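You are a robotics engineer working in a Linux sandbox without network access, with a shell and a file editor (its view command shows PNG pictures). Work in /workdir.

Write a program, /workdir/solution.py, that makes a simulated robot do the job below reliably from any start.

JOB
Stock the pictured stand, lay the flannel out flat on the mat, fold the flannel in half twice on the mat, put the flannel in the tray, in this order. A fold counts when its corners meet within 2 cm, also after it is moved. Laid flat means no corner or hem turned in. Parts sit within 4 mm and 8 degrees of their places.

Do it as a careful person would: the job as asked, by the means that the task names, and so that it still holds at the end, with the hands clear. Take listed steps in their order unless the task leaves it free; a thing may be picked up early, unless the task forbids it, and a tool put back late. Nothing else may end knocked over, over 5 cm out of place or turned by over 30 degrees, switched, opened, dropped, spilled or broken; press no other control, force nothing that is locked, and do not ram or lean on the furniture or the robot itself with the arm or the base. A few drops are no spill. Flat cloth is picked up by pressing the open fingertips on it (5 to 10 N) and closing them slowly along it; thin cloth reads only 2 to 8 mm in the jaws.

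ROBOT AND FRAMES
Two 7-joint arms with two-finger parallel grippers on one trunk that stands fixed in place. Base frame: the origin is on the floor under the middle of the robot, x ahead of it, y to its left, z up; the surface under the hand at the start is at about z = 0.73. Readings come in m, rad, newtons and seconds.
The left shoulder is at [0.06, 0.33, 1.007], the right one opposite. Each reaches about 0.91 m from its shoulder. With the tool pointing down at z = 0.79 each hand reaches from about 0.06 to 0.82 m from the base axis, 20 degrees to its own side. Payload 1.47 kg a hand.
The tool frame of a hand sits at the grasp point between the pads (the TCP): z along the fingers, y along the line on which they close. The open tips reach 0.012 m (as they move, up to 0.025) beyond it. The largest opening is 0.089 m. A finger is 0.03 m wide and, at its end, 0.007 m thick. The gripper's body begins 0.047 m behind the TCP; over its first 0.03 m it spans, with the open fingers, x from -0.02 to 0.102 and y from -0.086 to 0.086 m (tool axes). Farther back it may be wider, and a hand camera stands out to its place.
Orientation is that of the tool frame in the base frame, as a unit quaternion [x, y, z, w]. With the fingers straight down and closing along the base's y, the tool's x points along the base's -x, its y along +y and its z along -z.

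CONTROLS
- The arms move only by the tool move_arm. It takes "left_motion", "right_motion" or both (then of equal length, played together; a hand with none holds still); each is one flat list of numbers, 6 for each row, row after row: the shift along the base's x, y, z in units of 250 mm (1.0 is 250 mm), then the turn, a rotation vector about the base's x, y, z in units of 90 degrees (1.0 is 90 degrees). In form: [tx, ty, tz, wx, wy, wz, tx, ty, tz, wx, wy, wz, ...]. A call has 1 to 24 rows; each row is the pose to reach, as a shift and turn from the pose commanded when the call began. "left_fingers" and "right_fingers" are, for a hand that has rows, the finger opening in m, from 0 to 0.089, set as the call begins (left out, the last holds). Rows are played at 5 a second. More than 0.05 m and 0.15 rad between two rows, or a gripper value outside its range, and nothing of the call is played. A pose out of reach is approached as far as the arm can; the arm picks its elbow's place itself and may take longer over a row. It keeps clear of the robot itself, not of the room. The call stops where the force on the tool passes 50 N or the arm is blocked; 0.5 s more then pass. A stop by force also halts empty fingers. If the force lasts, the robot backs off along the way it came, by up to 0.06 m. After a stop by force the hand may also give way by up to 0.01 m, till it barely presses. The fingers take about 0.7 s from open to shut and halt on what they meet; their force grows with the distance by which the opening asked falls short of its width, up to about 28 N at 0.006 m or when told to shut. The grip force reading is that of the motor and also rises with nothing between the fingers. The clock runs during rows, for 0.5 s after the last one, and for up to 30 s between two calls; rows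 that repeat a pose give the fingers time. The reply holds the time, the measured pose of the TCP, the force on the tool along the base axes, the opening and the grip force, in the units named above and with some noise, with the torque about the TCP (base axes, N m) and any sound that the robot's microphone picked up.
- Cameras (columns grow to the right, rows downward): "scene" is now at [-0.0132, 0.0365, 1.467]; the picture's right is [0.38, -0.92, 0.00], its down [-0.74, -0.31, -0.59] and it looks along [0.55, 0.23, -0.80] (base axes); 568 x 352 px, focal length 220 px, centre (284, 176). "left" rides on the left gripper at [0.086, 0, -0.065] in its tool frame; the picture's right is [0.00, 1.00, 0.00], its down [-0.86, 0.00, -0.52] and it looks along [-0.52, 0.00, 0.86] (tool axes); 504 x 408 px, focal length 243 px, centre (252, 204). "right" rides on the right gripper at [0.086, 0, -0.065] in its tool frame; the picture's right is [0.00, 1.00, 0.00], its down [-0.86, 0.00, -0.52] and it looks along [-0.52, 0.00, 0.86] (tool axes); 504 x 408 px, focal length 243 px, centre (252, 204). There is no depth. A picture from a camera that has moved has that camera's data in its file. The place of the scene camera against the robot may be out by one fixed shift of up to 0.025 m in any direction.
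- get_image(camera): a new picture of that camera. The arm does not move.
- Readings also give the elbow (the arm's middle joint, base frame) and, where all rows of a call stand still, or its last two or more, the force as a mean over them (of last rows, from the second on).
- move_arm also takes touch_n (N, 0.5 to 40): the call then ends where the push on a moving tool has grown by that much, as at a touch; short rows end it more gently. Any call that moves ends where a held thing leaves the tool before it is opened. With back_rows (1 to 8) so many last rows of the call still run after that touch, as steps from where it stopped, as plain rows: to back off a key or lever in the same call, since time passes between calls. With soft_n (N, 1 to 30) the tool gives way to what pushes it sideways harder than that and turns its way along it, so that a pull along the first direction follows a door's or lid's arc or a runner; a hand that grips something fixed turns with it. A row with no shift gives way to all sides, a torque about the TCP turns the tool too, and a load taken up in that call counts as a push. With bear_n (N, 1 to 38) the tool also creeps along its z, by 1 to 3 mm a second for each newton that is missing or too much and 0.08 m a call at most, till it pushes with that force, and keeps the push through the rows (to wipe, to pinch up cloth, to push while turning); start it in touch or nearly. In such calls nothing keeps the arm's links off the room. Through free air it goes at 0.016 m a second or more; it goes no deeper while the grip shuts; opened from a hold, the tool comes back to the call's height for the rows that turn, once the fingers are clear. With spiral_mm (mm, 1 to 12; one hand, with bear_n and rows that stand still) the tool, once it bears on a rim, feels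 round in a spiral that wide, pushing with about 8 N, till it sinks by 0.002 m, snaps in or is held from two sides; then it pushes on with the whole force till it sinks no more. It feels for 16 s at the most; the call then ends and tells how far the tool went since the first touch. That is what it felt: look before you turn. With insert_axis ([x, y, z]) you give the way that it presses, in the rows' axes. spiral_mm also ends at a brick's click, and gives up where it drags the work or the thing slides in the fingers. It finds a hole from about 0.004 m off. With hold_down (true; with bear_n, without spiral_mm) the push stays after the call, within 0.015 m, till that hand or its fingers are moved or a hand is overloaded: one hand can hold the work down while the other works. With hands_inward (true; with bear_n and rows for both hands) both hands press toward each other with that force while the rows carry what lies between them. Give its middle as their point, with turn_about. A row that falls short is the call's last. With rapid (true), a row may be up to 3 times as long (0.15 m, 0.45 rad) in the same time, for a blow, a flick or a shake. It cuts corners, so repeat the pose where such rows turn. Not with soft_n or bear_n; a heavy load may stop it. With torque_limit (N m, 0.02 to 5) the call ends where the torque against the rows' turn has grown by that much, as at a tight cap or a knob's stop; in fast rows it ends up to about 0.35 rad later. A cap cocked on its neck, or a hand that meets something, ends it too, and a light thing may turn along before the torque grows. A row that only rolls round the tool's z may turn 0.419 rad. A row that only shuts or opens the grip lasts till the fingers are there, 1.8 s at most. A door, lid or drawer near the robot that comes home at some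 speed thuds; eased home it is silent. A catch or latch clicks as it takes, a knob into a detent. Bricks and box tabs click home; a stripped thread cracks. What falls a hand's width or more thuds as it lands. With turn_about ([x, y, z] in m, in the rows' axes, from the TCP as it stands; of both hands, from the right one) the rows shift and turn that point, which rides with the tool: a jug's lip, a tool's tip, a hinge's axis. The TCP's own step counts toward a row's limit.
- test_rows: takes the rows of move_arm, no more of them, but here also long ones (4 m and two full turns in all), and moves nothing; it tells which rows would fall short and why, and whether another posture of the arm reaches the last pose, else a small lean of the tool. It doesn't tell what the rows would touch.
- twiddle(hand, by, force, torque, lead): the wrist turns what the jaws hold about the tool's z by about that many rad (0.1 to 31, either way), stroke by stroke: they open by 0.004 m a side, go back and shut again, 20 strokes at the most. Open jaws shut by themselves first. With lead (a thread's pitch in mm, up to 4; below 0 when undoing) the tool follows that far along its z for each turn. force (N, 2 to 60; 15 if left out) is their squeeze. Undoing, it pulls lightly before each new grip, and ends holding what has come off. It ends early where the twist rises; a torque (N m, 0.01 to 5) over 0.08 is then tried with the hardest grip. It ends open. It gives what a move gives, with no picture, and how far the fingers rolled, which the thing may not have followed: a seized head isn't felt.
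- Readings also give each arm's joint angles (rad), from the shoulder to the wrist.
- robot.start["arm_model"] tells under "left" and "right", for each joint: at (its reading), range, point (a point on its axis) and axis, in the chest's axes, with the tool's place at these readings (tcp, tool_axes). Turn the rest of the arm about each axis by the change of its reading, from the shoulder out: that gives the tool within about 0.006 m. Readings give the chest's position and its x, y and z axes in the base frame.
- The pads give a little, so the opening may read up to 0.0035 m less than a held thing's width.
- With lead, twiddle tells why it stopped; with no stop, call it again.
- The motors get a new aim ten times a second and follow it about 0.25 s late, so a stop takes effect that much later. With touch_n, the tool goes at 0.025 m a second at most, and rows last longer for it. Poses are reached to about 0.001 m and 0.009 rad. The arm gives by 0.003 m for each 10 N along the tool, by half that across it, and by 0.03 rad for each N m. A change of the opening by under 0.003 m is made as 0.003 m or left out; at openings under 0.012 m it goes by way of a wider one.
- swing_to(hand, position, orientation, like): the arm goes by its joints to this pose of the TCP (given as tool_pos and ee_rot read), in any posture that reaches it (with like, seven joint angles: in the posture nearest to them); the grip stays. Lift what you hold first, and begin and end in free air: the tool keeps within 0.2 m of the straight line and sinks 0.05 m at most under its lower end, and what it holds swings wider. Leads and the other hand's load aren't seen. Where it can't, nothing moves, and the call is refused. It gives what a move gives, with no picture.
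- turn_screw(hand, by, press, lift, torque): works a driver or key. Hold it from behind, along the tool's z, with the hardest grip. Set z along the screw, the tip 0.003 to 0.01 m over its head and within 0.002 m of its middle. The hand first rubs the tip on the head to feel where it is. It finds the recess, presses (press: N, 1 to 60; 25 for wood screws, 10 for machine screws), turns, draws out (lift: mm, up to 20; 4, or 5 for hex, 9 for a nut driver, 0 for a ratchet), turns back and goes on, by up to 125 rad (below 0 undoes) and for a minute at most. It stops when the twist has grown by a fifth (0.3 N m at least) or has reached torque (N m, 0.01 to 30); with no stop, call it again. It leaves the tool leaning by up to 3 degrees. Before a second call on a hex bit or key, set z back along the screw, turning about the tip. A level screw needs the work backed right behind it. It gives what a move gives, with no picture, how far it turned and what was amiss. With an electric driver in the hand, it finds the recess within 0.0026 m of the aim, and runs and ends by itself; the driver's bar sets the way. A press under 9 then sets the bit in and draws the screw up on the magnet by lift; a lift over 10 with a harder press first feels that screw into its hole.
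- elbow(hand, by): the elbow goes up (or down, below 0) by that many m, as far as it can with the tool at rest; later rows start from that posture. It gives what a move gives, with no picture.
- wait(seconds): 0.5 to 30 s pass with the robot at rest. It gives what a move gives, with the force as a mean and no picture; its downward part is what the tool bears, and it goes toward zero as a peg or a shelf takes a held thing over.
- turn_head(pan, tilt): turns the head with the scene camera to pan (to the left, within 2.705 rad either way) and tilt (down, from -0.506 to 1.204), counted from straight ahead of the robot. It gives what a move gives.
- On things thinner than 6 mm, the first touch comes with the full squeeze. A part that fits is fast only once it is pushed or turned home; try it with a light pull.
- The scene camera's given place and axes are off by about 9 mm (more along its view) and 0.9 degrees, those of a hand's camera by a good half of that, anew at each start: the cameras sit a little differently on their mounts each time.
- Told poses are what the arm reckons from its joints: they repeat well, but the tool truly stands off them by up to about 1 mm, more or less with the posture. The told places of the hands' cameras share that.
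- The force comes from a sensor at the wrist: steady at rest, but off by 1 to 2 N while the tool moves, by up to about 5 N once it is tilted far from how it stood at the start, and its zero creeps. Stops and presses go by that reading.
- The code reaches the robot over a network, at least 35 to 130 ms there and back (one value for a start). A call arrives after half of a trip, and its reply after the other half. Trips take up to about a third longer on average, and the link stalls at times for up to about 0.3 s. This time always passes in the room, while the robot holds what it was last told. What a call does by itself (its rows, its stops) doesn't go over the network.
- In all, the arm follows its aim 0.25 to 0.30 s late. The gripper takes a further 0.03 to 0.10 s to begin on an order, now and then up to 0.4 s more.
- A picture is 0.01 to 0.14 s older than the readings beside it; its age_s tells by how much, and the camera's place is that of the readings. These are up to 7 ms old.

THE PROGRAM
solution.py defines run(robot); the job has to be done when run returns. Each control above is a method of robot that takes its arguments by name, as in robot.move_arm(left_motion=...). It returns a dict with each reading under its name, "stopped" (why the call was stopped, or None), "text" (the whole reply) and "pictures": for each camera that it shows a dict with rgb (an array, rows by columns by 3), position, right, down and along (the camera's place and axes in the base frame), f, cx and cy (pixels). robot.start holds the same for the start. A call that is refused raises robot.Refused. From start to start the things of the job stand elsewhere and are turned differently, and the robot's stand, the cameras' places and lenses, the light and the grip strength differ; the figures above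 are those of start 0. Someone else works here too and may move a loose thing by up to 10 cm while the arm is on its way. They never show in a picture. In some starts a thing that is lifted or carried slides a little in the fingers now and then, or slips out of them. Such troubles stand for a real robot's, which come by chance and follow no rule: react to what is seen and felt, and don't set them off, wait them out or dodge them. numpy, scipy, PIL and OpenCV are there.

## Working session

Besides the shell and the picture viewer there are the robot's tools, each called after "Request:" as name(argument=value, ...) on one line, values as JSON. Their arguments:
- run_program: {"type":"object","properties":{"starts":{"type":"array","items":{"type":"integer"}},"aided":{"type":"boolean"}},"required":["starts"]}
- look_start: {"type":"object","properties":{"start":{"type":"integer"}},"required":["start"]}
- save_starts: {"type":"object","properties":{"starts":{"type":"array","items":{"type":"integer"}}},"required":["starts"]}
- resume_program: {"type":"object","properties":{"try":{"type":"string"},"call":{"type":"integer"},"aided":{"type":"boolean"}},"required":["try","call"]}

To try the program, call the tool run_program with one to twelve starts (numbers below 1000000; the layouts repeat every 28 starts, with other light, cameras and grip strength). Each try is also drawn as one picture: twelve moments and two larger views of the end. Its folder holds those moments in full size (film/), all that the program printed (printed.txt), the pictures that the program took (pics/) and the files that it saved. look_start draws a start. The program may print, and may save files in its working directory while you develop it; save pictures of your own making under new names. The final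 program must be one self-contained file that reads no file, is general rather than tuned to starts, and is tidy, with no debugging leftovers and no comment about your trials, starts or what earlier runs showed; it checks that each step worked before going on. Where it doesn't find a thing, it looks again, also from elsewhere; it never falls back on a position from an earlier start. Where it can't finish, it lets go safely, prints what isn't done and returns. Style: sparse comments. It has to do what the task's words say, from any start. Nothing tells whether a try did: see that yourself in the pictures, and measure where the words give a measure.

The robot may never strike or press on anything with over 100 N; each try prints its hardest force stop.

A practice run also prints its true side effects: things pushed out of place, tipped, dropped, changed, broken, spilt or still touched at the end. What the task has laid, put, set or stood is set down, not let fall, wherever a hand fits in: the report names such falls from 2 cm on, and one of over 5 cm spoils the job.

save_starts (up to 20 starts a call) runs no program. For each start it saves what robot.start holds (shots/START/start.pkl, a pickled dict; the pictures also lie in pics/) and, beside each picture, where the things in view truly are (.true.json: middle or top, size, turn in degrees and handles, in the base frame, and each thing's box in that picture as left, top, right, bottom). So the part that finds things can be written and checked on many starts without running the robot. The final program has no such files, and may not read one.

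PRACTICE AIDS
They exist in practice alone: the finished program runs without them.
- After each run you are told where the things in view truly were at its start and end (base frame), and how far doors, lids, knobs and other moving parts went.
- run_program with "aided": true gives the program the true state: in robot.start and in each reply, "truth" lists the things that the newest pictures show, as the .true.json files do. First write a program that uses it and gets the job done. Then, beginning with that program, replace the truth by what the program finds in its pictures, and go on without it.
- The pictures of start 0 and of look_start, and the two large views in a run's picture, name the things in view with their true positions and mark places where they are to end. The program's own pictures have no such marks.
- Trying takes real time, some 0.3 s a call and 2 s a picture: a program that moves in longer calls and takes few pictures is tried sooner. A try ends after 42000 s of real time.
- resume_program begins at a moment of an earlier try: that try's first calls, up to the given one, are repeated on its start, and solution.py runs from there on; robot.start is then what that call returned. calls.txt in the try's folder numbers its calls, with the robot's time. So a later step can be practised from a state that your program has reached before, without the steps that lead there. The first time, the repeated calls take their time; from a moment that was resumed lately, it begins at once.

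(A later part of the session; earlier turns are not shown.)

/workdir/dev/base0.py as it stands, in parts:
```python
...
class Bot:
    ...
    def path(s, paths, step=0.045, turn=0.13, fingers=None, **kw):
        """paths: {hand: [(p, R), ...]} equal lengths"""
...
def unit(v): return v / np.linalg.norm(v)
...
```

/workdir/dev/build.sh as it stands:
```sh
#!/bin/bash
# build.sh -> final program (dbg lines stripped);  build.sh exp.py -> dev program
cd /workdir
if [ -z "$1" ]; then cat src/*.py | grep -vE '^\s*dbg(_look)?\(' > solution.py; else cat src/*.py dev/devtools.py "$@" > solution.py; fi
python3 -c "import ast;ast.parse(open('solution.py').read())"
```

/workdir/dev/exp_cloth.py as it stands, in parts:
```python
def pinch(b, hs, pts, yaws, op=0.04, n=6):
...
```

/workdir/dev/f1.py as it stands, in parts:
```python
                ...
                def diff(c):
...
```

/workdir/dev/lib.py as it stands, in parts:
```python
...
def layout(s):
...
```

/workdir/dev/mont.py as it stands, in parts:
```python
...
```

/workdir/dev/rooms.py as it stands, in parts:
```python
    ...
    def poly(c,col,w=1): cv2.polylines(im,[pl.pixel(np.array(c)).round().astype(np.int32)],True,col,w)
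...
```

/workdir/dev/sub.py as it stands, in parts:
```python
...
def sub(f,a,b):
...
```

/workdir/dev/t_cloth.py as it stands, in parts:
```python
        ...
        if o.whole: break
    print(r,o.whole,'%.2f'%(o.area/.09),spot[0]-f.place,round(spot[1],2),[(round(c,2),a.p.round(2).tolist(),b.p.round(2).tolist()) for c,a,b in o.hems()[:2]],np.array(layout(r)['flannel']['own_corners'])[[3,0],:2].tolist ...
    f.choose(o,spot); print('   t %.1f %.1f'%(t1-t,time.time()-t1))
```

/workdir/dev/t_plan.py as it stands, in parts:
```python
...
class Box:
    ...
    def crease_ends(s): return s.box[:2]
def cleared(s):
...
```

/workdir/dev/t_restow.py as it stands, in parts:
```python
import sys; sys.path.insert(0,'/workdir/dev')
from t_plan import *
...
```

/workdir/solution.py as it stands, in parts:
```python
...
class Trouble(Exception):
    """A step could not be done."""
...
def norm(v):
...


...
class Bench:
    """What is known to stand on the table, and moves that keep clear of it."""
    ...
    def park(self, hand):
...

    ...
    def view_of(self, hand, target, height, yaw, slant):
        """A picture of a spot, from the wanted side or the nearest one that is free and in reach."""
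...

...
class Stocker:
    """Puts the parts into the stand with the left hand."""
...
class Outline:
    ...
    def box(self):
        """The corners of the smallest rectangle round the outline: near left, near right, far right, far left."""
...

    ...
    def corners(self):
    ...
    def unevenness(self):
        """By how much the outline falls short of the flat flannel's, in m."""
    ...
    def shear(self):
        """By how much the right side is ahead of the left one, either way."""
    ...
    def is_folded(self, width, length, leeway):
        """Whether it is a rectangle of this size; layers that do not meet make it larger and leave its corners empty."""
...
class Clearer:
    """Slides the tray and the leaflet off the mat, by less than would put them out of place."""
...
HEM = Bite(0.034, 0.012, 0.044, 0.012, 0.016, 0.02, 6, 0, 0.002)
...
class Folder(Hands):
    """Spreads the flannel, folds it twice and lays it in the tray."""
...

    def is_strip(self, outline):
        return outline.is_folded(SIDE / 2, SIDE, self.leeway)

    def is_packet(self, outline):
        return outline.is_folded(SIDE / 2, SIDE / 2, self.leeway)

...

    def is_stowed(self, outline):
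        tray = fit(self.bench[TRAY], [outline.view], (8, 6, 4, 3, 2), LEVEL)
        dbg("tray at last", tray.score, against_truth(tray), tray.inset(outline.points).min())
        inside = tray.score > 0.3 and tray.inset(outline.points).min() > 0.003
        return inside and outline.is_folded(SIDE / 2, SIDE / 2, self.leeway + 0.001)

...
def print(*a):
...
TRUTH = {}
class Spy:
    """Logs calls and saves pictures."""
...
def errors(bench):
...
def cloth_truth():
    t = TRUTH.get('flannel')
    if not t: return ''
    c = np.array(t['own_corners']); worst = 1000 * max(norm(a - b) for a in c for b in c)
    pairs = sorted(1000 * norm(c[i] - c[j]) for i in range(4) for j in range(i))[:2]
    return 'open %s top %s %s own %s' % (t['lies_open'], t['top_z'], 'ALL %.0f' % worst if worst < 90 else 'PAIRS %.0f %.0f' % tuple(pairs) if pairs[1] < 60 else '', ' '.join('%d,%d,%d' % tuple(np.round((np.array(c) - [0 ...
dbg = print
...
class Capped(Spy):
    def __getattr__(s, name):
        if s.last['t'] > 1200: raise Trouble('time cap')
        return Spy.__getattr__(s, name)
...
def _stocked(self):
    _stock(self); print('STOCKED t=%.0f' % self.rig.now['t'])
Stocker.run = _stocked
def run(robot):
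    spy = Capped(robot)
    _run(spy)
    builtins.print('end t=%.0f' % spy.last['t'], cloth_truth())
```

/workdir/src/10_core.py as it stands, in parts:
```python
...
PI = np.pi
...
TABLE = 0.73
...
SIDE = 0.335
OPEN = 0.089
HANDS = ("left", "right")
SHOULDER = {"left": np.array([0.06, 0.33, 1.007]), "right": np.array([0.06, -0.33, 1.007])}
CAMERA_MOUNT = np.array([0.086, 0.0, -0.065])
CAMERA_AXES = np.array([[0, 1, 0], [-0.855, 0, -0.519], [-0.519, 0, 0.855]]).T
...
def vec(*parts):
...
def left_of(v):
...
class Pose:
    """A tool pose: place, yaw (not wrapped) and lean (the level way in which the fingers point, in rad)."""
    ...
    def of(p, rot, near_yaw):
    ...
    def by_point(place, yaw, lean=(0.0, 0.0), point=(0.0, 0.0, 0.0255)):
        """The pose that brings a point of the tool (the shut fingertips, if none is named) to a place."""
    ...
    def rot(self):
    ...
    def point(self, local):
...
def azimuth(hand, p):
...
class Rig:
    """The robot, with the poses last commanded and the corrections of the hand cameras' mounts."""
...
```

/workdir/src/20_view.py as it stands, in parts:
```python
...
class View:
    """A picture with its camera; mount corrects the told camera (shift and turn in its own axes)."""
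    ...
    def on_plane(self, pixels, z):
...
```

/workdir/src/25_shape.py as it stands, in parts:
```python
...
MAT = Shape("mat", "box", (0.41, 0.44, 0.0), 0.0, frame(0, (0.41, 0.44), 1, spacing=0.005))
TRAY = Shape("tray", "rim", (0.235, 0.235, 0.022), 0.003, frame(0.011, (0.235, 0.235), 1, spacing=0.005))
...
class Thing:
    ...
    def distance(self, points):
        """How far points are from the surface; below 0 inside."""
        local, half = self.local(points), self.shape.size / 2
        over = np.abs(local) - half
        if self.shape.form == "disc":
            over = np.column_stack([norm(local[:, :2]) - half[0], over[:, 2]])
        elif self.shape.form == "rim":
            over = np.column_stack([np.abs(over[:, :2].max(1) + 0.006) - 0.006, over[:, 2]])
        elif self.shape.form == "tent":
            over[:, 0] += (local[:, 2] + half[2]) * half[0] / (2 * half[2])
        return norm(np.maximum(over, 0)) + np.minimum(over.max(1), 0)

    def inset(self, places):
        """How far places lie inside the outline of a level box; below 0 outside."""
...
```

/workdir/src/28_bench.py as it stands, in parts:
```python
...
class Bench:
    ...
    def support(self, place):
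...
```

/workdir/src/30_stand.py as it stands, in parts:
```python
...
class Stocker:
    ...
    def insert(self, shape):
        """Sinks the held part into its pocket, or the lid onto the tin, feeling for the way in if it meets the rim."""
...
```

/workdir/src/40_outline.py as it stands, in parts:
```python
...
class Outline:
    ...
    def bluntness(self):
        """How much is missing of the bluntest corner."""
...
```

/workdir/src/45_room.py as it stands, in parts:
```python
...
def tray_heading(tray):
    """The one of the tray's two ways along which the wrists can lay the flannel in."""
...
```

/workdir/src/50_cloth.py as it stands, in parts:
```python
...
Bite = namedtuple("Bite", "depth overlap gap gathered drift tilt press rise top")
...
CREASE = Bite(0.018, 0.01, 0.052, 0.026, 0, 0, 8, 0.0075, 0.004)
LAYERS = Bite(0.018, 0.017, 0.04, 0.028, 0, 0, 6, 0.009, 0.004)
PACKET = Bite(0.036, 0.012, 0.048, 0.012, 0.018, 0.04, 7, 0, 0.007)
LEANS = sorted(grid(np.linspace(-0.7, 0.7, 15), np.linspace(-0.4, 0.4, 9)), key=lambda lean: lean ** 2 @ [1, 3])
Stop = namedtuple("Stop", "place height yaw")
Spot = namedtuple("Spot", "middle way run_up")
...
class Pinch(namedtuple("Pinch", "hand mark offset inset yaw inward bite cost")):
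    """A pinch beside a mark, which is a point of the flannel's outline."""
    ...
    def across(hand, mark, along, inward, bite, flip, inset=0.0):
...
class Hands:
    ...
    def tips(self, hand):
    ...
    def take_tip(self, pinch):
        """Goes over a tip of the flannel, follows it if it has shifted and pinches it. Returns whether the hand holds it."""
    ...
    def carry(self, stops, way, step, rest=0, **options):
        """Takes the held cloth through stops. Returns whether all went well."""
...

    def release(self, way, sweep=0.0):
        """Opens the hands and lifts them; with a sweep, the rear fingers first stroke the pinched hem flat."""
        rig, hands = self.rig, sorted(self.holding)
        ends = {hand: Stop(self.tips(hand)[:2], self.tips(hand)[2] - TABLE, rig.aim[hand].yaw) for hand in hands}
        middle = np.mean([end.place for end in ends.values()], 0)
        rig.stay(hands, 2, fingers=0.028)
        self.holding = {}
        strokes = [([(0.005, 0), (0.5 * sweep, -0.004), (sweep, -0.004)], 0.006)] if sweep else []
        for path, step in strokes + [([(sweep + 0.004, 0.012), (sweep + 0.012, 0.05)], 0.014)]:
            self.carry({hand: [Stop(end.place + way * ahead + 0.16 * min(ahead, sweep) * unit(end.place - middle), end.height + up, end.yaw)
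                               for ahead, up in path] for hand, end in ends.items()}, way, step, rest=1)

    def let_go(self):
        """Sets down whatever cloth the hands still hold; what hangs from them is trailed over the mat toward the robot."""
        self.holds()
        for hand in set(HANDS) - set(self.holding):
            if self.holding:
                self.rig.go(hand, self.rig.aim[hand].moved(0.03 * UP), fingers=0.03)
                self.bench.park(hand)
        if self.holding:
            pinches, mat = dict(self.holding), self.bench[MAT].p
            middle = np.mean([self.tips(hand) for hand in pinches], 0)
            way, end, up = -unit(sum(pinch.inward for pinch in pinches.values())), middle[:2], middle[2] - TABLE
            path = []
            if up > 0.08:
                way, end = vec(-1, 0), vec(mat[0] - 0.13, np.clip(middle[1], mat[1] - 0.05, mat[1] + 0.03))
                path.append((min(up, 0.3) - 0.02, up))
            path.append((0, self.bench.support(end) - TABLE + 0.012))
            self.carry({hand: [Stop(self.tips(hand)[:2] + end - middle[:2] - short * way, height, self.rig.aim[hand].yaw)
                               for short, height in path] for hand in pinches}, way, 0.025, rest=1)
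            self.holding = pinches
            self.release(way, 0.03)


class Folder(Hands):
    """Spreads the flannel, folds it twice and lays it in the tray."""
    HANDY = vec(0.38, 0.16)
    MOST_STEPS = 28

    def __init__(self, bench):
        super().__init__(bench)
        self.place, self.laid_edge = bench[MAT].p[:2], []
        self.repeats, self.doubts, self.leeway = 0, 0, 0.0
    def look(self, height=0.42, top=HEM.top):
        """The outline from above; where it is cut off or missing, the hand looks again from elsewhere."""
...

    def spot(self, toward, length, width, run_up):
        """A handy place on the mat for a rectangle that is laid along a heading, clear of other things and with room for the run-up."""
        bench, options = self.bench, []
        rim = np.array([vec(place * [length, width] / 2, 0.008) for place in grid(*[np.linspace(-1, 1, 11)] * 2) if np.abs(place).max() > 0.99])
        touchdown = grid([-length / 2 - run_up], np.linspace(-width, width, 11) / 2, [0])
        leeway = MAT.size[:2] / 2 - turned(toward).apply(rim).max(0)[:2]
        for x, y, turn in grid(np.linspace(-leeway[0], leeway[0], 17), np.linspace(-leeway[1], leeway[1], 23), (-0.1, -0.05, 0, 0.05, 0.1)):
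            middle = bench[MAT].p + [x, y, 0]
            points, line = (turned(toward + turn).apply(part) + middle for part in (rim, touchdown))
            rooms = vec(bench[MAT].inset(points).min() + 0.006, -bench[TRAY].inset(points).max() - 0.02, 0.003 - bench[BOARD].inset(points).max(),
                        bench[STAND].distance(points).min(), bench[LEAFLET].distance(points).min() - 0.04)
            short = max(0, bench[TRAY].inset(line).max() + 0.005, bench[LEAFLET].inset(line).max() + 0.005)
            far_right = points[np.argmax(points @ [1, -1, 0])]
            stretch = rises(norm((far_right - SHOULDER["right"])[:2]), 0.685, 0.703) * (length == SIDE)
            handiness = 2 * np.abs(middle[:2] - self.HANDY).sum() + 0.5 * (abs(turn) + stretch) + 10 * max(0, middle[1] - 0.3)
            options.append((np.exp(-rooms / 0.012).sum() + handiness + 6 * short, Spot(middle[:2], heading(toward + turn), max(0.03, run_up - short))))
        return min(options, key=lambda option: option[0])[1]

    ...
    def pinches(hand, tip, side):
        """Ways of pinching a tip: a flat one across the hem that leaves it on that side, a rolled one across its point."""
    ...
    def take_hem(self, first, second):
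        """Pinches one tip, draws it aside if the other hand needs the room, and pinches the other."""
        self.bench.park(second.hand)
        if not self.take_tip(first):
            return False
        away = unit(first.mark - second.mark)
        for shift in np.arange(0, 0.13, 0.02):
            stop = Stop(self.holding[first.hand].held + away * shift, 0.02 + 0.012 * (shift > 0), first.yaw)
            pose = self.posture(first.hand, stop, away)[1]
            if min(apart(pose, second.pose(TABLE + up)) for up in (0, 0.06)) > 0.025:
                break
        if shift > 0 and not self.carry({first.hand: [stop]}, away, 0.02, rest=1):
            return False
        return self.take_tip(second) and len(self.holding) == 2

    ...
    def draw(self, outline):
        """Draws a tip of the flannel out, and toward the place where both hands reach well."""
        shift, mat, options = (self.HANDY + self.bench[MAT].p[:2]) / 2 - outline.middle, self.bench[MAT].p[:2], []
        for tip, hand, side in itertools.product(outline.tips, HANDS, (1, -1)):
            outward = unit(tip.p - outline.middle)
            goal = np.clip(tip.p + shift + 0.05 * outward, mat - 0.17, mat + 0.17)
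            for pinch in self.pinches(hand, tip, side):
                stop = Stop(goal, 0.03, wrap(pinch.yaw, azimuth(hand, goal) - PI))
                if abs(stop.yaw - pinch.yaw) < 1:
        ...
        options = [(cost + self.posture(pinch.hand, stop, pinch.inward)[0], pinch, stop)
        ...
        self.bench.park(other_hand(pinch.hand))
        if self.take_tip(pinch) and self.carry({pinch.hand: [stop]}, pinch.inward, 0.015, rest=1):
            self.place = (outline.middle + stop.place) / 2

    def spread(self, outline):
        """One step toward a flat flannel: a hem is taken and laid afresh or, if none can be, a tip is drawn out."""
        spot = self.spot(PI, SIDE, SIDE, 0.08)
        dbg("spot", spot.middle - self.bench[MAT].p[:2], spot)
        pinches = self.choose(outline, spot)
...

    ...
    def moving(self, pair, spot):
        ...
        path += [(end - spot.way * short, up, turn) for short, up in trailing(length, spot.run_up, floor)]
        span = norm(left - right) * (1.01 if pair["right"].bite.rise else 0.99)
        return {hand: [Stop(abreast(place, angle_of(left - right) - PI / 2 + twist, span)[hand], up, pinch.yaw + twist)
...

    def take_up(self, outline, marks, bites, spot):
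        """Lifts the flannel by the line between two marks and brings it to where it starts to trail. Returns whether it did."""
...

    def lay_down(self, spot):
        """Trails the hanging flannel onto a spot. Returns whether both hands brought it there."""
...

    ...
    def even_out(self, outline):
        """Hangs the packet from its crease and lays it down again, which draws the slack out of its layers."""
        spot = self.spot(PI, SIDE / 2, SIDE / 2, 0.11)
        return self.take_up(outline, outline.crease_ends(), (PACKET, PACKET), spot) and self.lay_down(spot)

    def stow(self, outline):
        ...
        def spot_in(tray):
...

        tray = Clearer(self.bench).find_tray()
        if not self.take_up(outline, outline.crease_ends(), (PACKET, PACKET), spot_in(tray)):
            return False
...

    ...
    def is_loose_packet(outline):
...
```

```bash
cd /workdir; cat dev/sub.py; cat > /tmp/ed.py <<'E'
import sys; sys.path.insert(0,'/workdir/dev')
from sub import sub
f='src/50_cloth.py'
sub(f,'(1.01 if pair["right"].bite.rise else 0.99)','(1.01 if pair["left"].bite is CREASE else 0.99)')
sub('src/25_shape.py','np.abs(over[:, :2].max(1) + 0.006) - 0.006','np.abs(over[:, :2].max(1) + 0.0025) - 0.0025')
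sub(f,'PACKET = Bite(0.036, 0.012, 0.048, 0.012, 0.018, 0.04, 7, 0, 0.007)\n','PACKET = Bite(0.036, 0.012, 0.048, 0.012, 0.018, 0.04, 7, 0, 0.007)\nSTOWED = PACKET._replace(gap=0.042, drift=0.015)\n')
sub(f,'''        return self.take_up(outline, outline.crease_ends(), (PACKET, PACKET), spot) and self.lay_down(spot)
''','''        return self.take_packet(outline, spot) and self.lay_down(spot)
''')
sub(f,'''        if not self.take_up(outline, outline.crease_ends(), (PACKET, PACKET), spot_in(tray)):''','''        if not self.take_packet(outline, spot_in(tray)):''')
sub(f,'''    def lay_down(self, spot):''','''    def take_packet(self, outline, spot):
        return self.take_up(outline, outline.crease_ends(), [STOWED if self.in_tray(outline) else PACKET] * 2, spot)

    def lay_down(self, spot):''')
sub(f,'''    def spot(self, toward,''','''    def in_tray(self, outline):
        return self.bench[TRAY].inset(outline.middle)[0] > 0

    def spot(self, toward,''')
sub(f,'''        spot = self.spot(PI, SIDE, SIDE, 0.08)
''','''        if self.in_tray(outline) and self.is_loose_packet(outline) and (self.even_out(outline) or self.touched):
            return False
        spot = self.spot(PI, SIDE, SIDE, 0.08)
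''')
sub(f,'''    def release(self, way, sweep=0.0):''','''    def near_tray(self, places):
        return self.bench[TRAY].inset(np.array(places)).max() > -0.07

    def drag(self, hand, stop, way):
        """Draws held cloth along the table, or well above the tray's rim where that is near."""
        start = stop._replace(place=self.tips(hand)[:2], yaw=self.rig.aim[hand].yaw)
        stops = [end._replace(height=0.06) for end in (start, stop)] if self.near_tray([start.place, stop.place]) else [stop]
        return self.carry({hand: stops}, way, 0.018, rest=1)

    def release(self, way, sweep=0.0):''')
sub(f,'''        if shift > 0 and not self.carry({first.hand: [stop]}, away, 0.02, rest=1):''','''        if shift > 0 and not self.drag(first.hand, stop, away):''')
sub(f,'''        if self.take_tip(pinch) and self.carry({pinch.hand: [stop]}, pinch.inward, 0.015, rest=1):''','''        if self.take_tip(pinch) and self.drag(pinch.hand, stop, pinch.inward):''')
sub(f,'''            way, end, up = -unit(sum(pinch.inward for pinch in pinches.values())), middle[:2], middle[2] - TABLE
''','''            way, end, up = -unit(sum(pinch.inward for pinch in pinches.values())), np.maximum(middle[:2], [mat[0] - 0.17, -1]), middle[2] - TABLE
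''')
sub(f,'''            path.append((0, self.bench.support(end) - TABLE + 0.012))
''','''            cramped = self.near_tray([end])
            path.append((0, 0.034 if cramped else self.bench.support(end) - TABLE + 0.012))
''')
sub(f,'''            self.release(way, 0.03)
''','''            self.release(way, 0.03 * (not cramped))
''')
E
python3 /tmp/ed.py; cat dev/t_restow.py; cat dev/t_plan.py
```

```text
import os
def sub(f,a,b):
    f=os.path.join('/workdir',f); s=open(f).read(); assert s.count(a)==1,(f,a,s.count(a)); open(f,'w').write(s.replace(a,b))
import sys; sys.path.insert(0,'/workdir/dev')
from t_plan import *
for s in map(int, sys.argv[1:] or (0,3,6,10,14,19,22,26)):
    b=cleared(s); f=Folder(b); tray=b[TRAY]; h=tray_heading(tray)
    for dx in (0,-.01):
        o=Box(tray.p[:2]+dx*heading(h),h,.172,.172); marks=o.crease_ends(); along=unit(marks[1]-marks[0]); out=[]
        for hand,mark,side in zip(HANDS,marks,(1,-1)):
            for flip in (0,PI):
                p=Pinch.across(hand,mark,side*along,left_of(along),PACKET,flip)
                pose=p.pose(b.support(p.held)+.005)
                swept = pose.point(grid((-0.017, 0, 0.017), np.linspace(-1, 1, 9) * (p.bite.gap / 2 + 0.009), [tip_reach(0)]))
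                out.append('%s%d strain %.1f lack %.3f room %.3f tray %.3f'%(hand[0],flip>0,f.strain(p),f.lack(hand,pose,p.bite.gap),b.hand_room(pose,p.bite.gap,0,floor=TABLE-.005),tray.inset(swept).min()))
        builtins.print(s,dx,' | '.join(out))
import sys; sys.path.insert(0,'/workdir/dev')
from t_cloth import *
import builtins, lib
class Box:
    def __init__(s, m, yaw, l, w): s.middle=m; s.box = s.corners = np.array([m+turned(yaw).apply([x*l/2,y*w/2,0])[:2] for x,y in ((-1,1),(-1,-1),(1,-1),(1,1))])
    def midline(s,k): return np.array([s.box[k]+s.box[(k+1)%4],s.box[(k+2)%4]+s.box[(k+3)%4]])/2
    def crease_ends(s): return s.box[:2]
def cleared(s):
    b=bench_of(s); b.wall=b[MAT].p[1]+.6; c=Clearer(b)
    tray=b[TRAY]; g=c.tray_goal(tray)
    if g: b.note(g)
    L=b[LEAFLET]; L=b.note(Thing(LEAFLET,L.p,turned(wrap(L.yaw,0,PI))))
    if b[MAT].inset(footprint(L)).max()>.003:
        turn=np.clip(-L.yaw,-.3,.3); b.note(shifted(L,.039*heading(L.yaw+turn/2),turn))
    st=b[STAND]; intr=b[MAT].inset(st.hull()).max()
    if intr>.02: b.note(shifted(st,(0,intr),0))
    return b
if __name__=='__main__':
  for s in map(int, sys.argv[1:] or range(28)):
    b=cleared(s); t0=time.time(); out=['%2d'%s]
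    f=Folder(b); spot=f.spot(PI,SIDE,SIDE,.08); t1=time.time()-t0; m,psi=spot.middle,angle_of(-spot.way); o=Box(m,psi,SIDE,SIDE); C=o.box
    out.append('%s %.2f in %.3f r%.2f'%(np.round(m,2),psi,b[MAT].inset(C).min(),spot.run_up))
    pair={'left':Pinch.across('left',C[0],unit(C[1]-C[0]),heading(psi),HEM,0),'right':Pinch.across('right',C[1],unit(C[0]-C[1]),heading(psi),HEM,0)}
    r,cost=f.routes(f.laying(pair,spot,.311),heading(psi)); out.append('lay %.2f'%cost)
    o.tips=[Tip(C[k],0,PI/2,{1:unit(C[(k+1)%4]-C[k]),-1:unit(C[k-1]-C[k])}) for k in range(4)]; out.append('flip '+' '.join('%.1f'%min(f.strain(p) for p in f.pinches(h,o.tips[k],sd)) for h,k,sd in (('right',2,1),('left',3,-1))))
    vp=[viewpoint(C[2],.13,-1+t,1.0) for t in (0,-.3,.3)]; out.append('vp '+''.join('01'[bool(within_reach('left',p) and b.hand_room(p)>.015)] for p in vp))
    f.take_both=lambda *a: False; logs=[]
    f.spot.__func__.__globals__['dbg']=lambda *a: logs.append(a)
    b.park=lambda h:0; b.travel=lambda *a,**k:False
    def rep(n): _,cost,sp,ps=logs[-1]; out.append('%s %.2f %s r%.2f'%(n,cost,sp.middle.round(2),sp.run_up)); return sp.middle,sp.way
    f.first_fold(o); mid,way=rep('f1'); f.second_fold(Box(mid,wrap(angle_of(way)+PI/2,0,PI),SIDE,SIDE/2)); mid,way=rep('f2')
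    Clearer.find_tray=lambda self: self.bench[TRAY]
    f.even_out(Box(mid,wrap(angle_of(way),0,PI),SIDE/2,SIDE/2)); mid,way=rep('ev')
    f.stow(Box(mid,wrap(angle_of(way),0,PI),SIDE/2,SIDE/2)); rep('st')
    builtins.print(' | '.join(out),'%.1f %.0fs'%(t1,time.time()-t0),flush=True)
```

```bash
cd /workdir; cat > /tmp/ed.py <<'E'
import sys; sys.path.insert(0,'/workdir/dev')
from sub import sub
f='src/50_cloth.py'
s=open('/workdir/'+f).read()
a=s.index('        if self.holding:\n            pinches, mat = dict(self.holding)'); b=s.index('class Folder')
s=s[:a]+'''        if self.holding:
            pinches, mat, tips = dict(self.holding), self.bench[MAT].p, {hand: self.tips(hand) for hand in self.holding}
            middle = np.mean(list(tips.values()), 0)
            way, up = -unit(sum(pinch.inward for pinch in pinches.values())), middle[2] - TABLE
            end, path = vec(max(middle[0], mat[0] - 0.2), middle[1]), []
            if up > 0.08:
                way, end = vec(-1, 0), vec(mat[0] - 0.13, np.clip(middle[1], mat[1] - 0.05, mat[1] + 0.03))
                path.append((min(up, 0.3) - 0.02, up))
            places = {hand: tip[:2] + end - middle[:2] for hand, tip in tips.items()}
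            cramped = self.near_tray(list(places.values()))
            path.append((0, 0.028 if cramped else self.bench.support(end) - TABLE + 0.012))
            self.carry({hand: [Stop(place - short * way, height, self.rig.aim[hand].yaw) for short, height in path]
                        for hand, place in places.items()}, way, 0.025, rest=1)
            self.holding = pinches
            self.release(way, 0.03 * (not cramped))


'''+s[b:]
open('/workdir/'+f,'w').write(s)
E
python3 /tmp/ed.py; sed -i 's/PACKET,flip/STOWED,flip/' dev/t_restow.py; python3 dev/t_restow.py | cut -c1-260
```

```text
0 0 l0 strain 0.0 lack 0.000 room 0.005 tray 0.017 | l1 strain 1.0 lack 0.000 room 0.005 tray 0.017 | r0 strain 0.0 lack 0.000 room 0.005 tray 0.017 | r1 strain 1.0 lack 0.000 room 0.005 tray 0.017
0 -0.01 l0 strain inf lack 0.016 room -0.005 tray 0.007 | l1 strain inf lack 0.016 room -0.005 tray 0.007 | r0 strain inf lack 0.016 room -0.005 tray 0.007 | r1 strain inf lack 0.016 room -0.005 tray 0.007
3 0 l0 strain 0.0 lack 0.000 room 0.005 tray 0.017 | l1 strain 1.0 lack 0.000 room 0.005 tray 0.017 | r0 strain 0.0 lack 0.000 room 0.005 tray 0.017 | r1 strain 1.0 lack 0.000 room 0.005 tray 0.017
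3 -0.01 l0 strain inf lack 0.016 room -0.005 tray 0.007 | l1 strain inf lack 0.016 room -0.005 tray 0.007 | r0 strain inf lack 0.016 room -0.005 tray 0.007 | r1 strain inf lack 0.016 room -0.005 tray 0.007
6 0 l0 strain 0.0 lack 0.000 room 0.005 tray 0.017 | l1 strain 1.0 lack 0.000 room 0.005 tray 0.017 | r0 strain 0.0 lack 0.000 room 0.005 tray 0.017 | r1 strain 1.0 lack 0.000 room 0.005 tray 0.017
6 -0.01 l0 strain inf lack 0.016 room -0.005 tray 0.007 | l1 strain inf lack 0.016 room -0.005 tray 0.007 | r0 strain inf lack 0.016 room -0.005 tray 0.007 | r1 strain inf lack 0.016 room -0.005 tray 0.007
10 0 l0 strain 0.0 lack 0.000 room 0.005 tray 0.017 | l1 strain 1.0 lack 0.000 room 0.005 tray 0.017 | r0 strain 0.0 lack 0.000 room 0.005 tray 0.017 | r1 strain 1.0 lack 0.000 room 0.005 tray 0.017
10 -0.01 l0 strain inf lack 0.016 room -0.005 tray 0.007 | l1 strain inf lack 0.016 room -0.005 tray 0.007 | r0 strain inf lack 0.016 room -0.005 tray 0.007 | r1 strain inf lack 0.016 room -0.005 tray 0.007
14 0 l0 strain 0.0 lack 0.000 room 0.005 tray 0.017 | l1 strain 1.0 lack 0.000 room 0.005 tray 0.017 | r0 strain 0.0 lack 0.000 room 0.005 tray 0.017 | r1 strain 1.0 lack 0.000 room 0.005 tray 0.017
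14 -0.01 l0 strain inf lack 0.016 room -0.005 tray 0.007 | l1 strain inf lack 0.016 room -0.005 tray 0.007 | r0 strain inf lack 0.016 room -0.005 tray 0.007 | r1 strain inf lack 0.016 room -0.005 tray 0.007
19 0 l0 strain 0.0 lack 0.000 room 0.005 tray 0.017 | l1 strain 1.0 lack 0.000 room 0.005 tray 0.017 | r0 strain 0.0 lack 0.000 room 0.005 tray 0.017 | r1 strain 1.0 lack 0.000 room 0.005 tray 0.017
19 -0.01 l0 strain inf lack 0.016 room -0.005 tray 0.007 | l1 strain inf lack 0.016 room -0.005 tray 0.007 | r0 strain inf lack 0.016 room -0.005 tray 0.007 | r1 strain inf lack 0.016 room -0.005 tray 0.007
22 0 l0 strain 0.0 lack 0.000 room 0.005 tray 0.017 | l1 strain 1.0 lack 0.000 room 0.005 tray 0.017 | r0 strain 0.0 lack 0.000 room 0.005 tray 0.017 | r1 strain 1.0 lack 0.000 room 0.005 tray 0.017
22 -0.01 l0 strain inf lack 0.016 room -0.005 tray 0.007 | l1 strain inf lack 0.016 room -0.005 tray 0.007 | r0 strain inf lack 0.016 room -0.005 tray 0.007 | r1 strain inf lack 0.016 room -0.005 tray 0.007
26 0 l0 strain 0.0 lack 0.000 room 0.005 tray 0.017 | l1 strain 1.0 lack 0.000 room 0.005 tray 0.017 | r0 strain 0.0 lack 0.000 room 0.005 tray 0.017 | r1 strain 1.0 lack 0.000 room 0.005 tray 0.017
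26 -0.01 l0 strain inf lack 0.016 room -0.005 tray 0.007 | l1 strain inf lack 0.016 room -0.005 tray 0.007 | r0 strain inf lack 0.016 room -0.005 tray 0.007 | r1 strain inf lack 0.016 room -0.005 tray 0.007
```

```bash
cd /workdir; cat > dev/exp_c5.py <<'E'

_run = run
CAP = {'t': 1e9}
class Capped(Spy):
    def __getattr__(s, name):
        if s.last['t'] > CAP['t']: raise Trouble('time cap')
        return Spy.__getattr__(s, name)
_survey = Bench.survey
def _told(bench):
    _survey(bench)
    print(errors(bench), '\nwall', bench.wall - bench[MAT].p[1], bench.rig.mount)
Bench.survey = _told
_stock = Stocker.run
def _stocked(self):
    try:
        _stock(self); print('STOCKED t=%.0f' % self.rig.now['t'])
    finally:
        CAP['t'] = self.rig.now['t'] + 740
Stocker.run = _stocked

def true_state():
    t = TRUTH.get('flannel'); c = np.array(t['own_corners'])
    worst = 1000 * max(norm(a - b) for a in c for b in c)
    pairs = sorted(1000 * norm(c[i] - c[j]) for i in range(4) for j in range(i))[:2]
    return t, c, worst, pairs
LINE = []
def dbg(*a):
    print(*a)
    if a[0] == 'pinch': LINE.append('g' + ','.join('%.1f' % (1000 * g) for g in a[3]))
    elif str(a[0]).startswith('choose'): LINE.append(a[0][7:10])
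    elif str(a[0]).startswith('curl'): LINE.append(a[0].replace(' ', '') + a[1].replace(' ', ''))
    elif a[0] == 'STEP':
        t, c, worst, pairs = true_state(); tray = TRUTH.get('tray', {})
        builtins.print(a[1][:4] + a[1][-4:], ' '.join(LINE), 'o%.2f' % t['lies_open'], 'A%.0f' % worst if worst < 90 else 'P%.0f,%.0f' % tuple(pairs) if pairs[1] < 60 else '',
                       'z' + ','.join('%d' % round(1000 * (z - .73)) for z in c[:, 2]), '>%d' % a[3], a[4], flush=True)
        print('  tray', tray.get('centre'), tray.get('yaw'))
        LINE.clear()
def either(name, true):
    own = getattr(Folder, name)
    static = name == 'is_loose_packet'
    def check(self, outline):
        mine = own(outline) if static else own(self, outline)
        real = bool(true(self, outline))
        print('verdict', name, mine, real)
        if mine != real: LINE.append('%s:own%d' % (name[3:7], mine))
        return mine or real
    setattr(Folder, name, check)
def true_flat(self, outline):
    t, c, worst, pairs = true_state()
    k = np.argmin(norm(c[:, :2] - outline.corners[2]))
    return max(outline.unevenness(), outline.bluntness()) < 0.011 and c[k, 2] - .73 <= .008 and outline.shear() < .009 and self.bench[MAT].inset(outline.corners).min() > -0.012
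either('is_flat', true_flat)
either('is_strip', lambda s, o: true_state()[3][1] <= 26 and true_state()[2] > 300 and o.is_folded(SIDE / 2, SIDE, 0.01))
either('is_packet', lambda s, o: true_state()[2] <= 22)
either('is_stowed', lambda s, o: true_state()[2] <= 20 and s.in_tray(o))
_look = Folder.look
def _more(self, height=0.42, top=HEM.top):
    outline = _look(self, height, top)
    if TRUTH.get('flannel') and true_state()[2] < 50:
        t0, hand, corner = self.rig.now['t'], "left" if self.place[1] > 0.03 else "right", outline.box[2]
        def extra_view(*a): self.bench.view_of(hand, corner, *a)
        for a in ((0.13, -0.8, 1.0), (0.15, -PI / 2, 0.0), (0.13, -PI, 0.6), (0.12, -4.6, 0.8)):
            extra_view(*a)
        self.bench.park(hand)
        CAP['t'] += self.rig.now['t'] - t0
        print('EXTRA %.0f' % (self.rig.now['t'] - t0))
    return outline
Folder.look = _more
_fold = Folder.run
def _twice(self):
    _fold(self)
    builtins.print('DONE')
    Clearer.run = lambda self: None
    _fold(self)
Folder.run = _twice
def run(robot):
    spy = Capped(robot)
    _run(spy)
    builtins.print('end t=%.0f' % spy.last['t'])
E
dev/build.sh dev/exp_c5.py && python3 -c "
import solution" ; cat dev/t_cloth.py | head -40; python3 - <<'E'
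import sys; sys.path.insert(0,'/workdir/dev')
from lib import *
T=layout(0); print(T.keys()); print(T['tray']); print(T['flannel'])
E
```

```text
import sys; sys.path.insert(0,'/workdir/dev')
from lib import *
def th(shape,t,dy=0): return Thing(shape,np.array(t.get('centre',t.get('top')),float),turned(np.radians(t['yaw']+dy)))
class R: pass
def bench_of(s):
    T=layout(s); b=Bench(R()); b.rig.aim={'left':Pose((.4,.4,1),-1.6),'right':Pose((.33,-.17,1),-1.2)}
    b.note(th(MAT,T.get('mat',{'centre':[.45,.195,.73],'yaw':-90}),90))
    tr=T.get('tray',T.get('cloth tray')); b.note(Thing(TRAY,vec(tr.get('centre',tr.get('top'))[:2],.741),turned(np.radians(tr['yaw']))))
    b.note(th(LEAFLET,T.get('leaflet',{'centre':[.85,.2,.863],'yaw':-90}),90))
    b.note(th(BOARD,T.get('polishing board',{'centre':[.42,b[MAT].p[1]+.34,.735],'yaw':90}),90))
    b.note(th(STAND,T['polishing stand']))
    return b
if __name__=='__main__':
  for run in sorted(glob.glob('runs/008_*')+glob.glob('runs/009_*')):
    r=int(run.split('start')[1])
    if '009' in run and r in (1,4,7,13): continue
    f=Folder(bench_of(r)); t=time.time(); spot=f.spot(); t1=time.time()
    for p in load(run+'/p*_right_*.pkl')[::-1]:
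        o=Outline(View(p,np.zeros(6)),f.place)
        if o.whole: break
    print(r,o.whole,'%.2f'%(o.area/.09),spot[0]-f.place,round(spot[1],2),[(round(c,2),a.p.round(2).tolist(),b.p.round(2).tolist()) for c,a,b in o.hems()[:2]],np.array(layout(r)['flannel']['own_corners'])[[3,0],:2].tolist())
    f.choose(o,spot); print('   t %.1f %.1f'%(t1-t,time.time()-t1))
dict_keys(['polishing stand', 'wax tin', 'buffing block', 'rouge bar', 'wax tin lid', 'flannel', 'mat', 'cloth tray', 'tray', 'polishing board'])
{'name': 'tray', 'centre': [0.451, -0.131, 0.741], 'size': [0.235, 0.235, 0.022], 'yaw': -93.0, 'tilt': 0, 'foot_top_z': [0.73, 0.752]}
{'name': 'flannel', 'centre': [0.484, 0.218, 0.748], 'corners': [[0.351, 0.205, 0.731], [0.477, 0.138, 0.736], [0.593, 0.242, 0.731], [0.491, 0.354, 0.731]], 'top_z': 0.802, 'own_corners': [[0.351, 0.205, 0.731], [0.416, 0.176, 0.731], [0.568, 0.163, 0.731], [0.491, 0.354, 0.731]], 'lies_open': 0.3, 'box': [38, 107, 164, 231]}
```

```bash
cd /workdir; cat > dev/t_mock.py <<'E'
"""Runs the cloth steps on a kinematic mock robot that draws a purple polygon."""
import sys; sys.path.insert(0,'/workdir/dev')
from t_plan import *
class Mock:
    class Refused(Exception): pass
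    def __init__(s):
        s.p={'left':Pose((.36,.52,.95),-1.8),'right':Pose((.33,-.17,.95),-1.6)}; s.g={h:OPEN for h in HANDS}; s.t=0; s.poly=None; s.cloth=.0042; s.log=[]; s.start=s.state()
    def state(s,f=0):
        r={'t':s.t,'stopped':None,'text':'every row is in reach'}
        for h in HANDS:
            w=s.p[h].yaw-azimuth(h,s.p[h].p)+PI
            r.update({h+'_tool_pos':s.p[h].p,h+'_ee_rot':s.p[h].rot.as_quat(),h+'_wrist_force':[0,0,f],h+'_finger_gap':s.g[h],h+'_joint angles':[0,0,0,0,0,0,w if h=='left' else -w],h+'_elbow':SHOULDER[h]})
        return r
    def move_arm(s,**k):
        for h in HANDS:
            if h+'_motion' in k:
                rows=np.reshape(k[h+'_motion'],(-1,6)); assert len(rows)<=24
                d=np.diff(np.vstack([np.zeros(6),rows]),axis=0); assert norm(d[:,:3]).max()*.25<=.0501,d
                s.p[h]=Pose.of(s.p[h].p+.25*rows[-1,:3],Rot.from_rotvec(rows[-1,3:]*PI/2)*s.p[h].rot,s.p[h].yaw+rows[-1,5]*PI/2); n=len(rows)
                if h+'_fingers' in k: s.g[h]=max(k[h+'_fingers'],s.cloth)
                s.log.append((h,s.p[h].point([0,0,.0255]).round(3),s.g[h]))
        s.t+=n*.2+.6
        return s.state(k.get('bear_n',0))
    def test_rows(s,**k): return s.state()
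    def get_image(s,camera):
        P=s.p[camera]; ax=P.rot.as_matrix()@CAMERA_AXES
        pic=dict(rgb=np.full((408,504,3),90,np.uint8),position=P.point(CAMERA_MOUNT),right=ax[:,0],down=ax[:,1],along=ax[:,2],f=243,cx=252,cy=204)
        v=View(pic,np.zeros(6)); pl=v.on_plane(np.indices((408,504))[::-1].transpose(1,2,0),.732)[...,:2]
        m=np.all([(pl-a)@left_of(b-a)>0 for a,b in zip(s.poly,np.roll(s.poly,-1,0))],0); pic['rgb'][m]=(140,80,170)
        return {'pictures':{camera:pic}}
def folder_on(s):
    b=cleared(s); m=Mock(); b.rig=Rig(m); b.lowest=TABLE+.13; Clearer.find_tray=lambda self: self.bench[TRAY]
    return Folder(b),m
if __name__=='__main__':
    f,m=folder_on(int(sys.argv[1])); mat=f.bench[MAT].p[:2]; tray=f.bench[TRAY]
    def go(name,poly,check=None):
        m.poly=poly; f.place=poly.mean(0); o=f.look(); t=m.t; c=time.time()
        ok=check and getattr(f,check)(o); r=getattr(f,name)(o); f.let_go(); builtins.print(name,ok,r,'%.0f s, %.1f cpu'%(m.t-t,time.time()-c))
    go('spread',Box(mat,0.1,.3,.25).box); go('draw',Box(mat-[0,.2],0.1,.2,.15).box)
    go('first_fold',Box(mat,0,.335,.335).box,'is_flat'); go('second_fold',Box(mat,0,.335,.17).box,'is_strip')
    go('even_out',Box(mat-[.05,.05],0,.17,.17).box,'is_packet'); go('stow',Box(mat-[.05,.05],0,.17,.17).box)
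    go('spread',Box(tray.p[:2],tray_heading(tray),.17,.17).box,'is_stowed')
    for z,xy in ((.02,(.2,.1)),(.02,tray.p[:2]),(.3,(.4,.2))):
        f.rig.go('right',Pose.by_point(vec(xy,TABLE+z),-1.6),fingers=0); f.holding={'right':Pinch.across('right',vec(xy),vec(0,1),vec(1,0),HEM,0)}; m.log=[]; f.let_go(); builtins.print([l[1].tolist() for l in m.log if l[0]=='right'])
E
python3 dev/t_mock.py 0
```

```text
spread None True 59 s, 0.7 cpu
draw None None 29 s, 0.1 cpu
first_fold True True 36 s, 0.4 cpu
second_fold True True 44 s, 0.4 cpu
even_out True True 34 s, 0.4 cpu
stow None True 36 s, 0.3 cpu
spread False False 35 s, 0.4 cpu
[[0.3, 0.1, 0.742], [0.3, 0.1, 0.742], [0.27, 0.1, 0.738], [0.258, 0.1, 0.792]]
[[0.451, -0.131, 0.758], [0.451, -0.131, 0.758], [0.439, -0.131, 0.808]]
[[0.405, 0.2, 0.779], [0.37, 0.2, 0.742], [0.37, 0.2, 0.742], [0.34, 0.2, 0.738], [0.328, 0.2, 0.792]]
```

```bash
cd /workdir; cp -r src/* dev/src_v6/; sync
```

```text
(no output)
```

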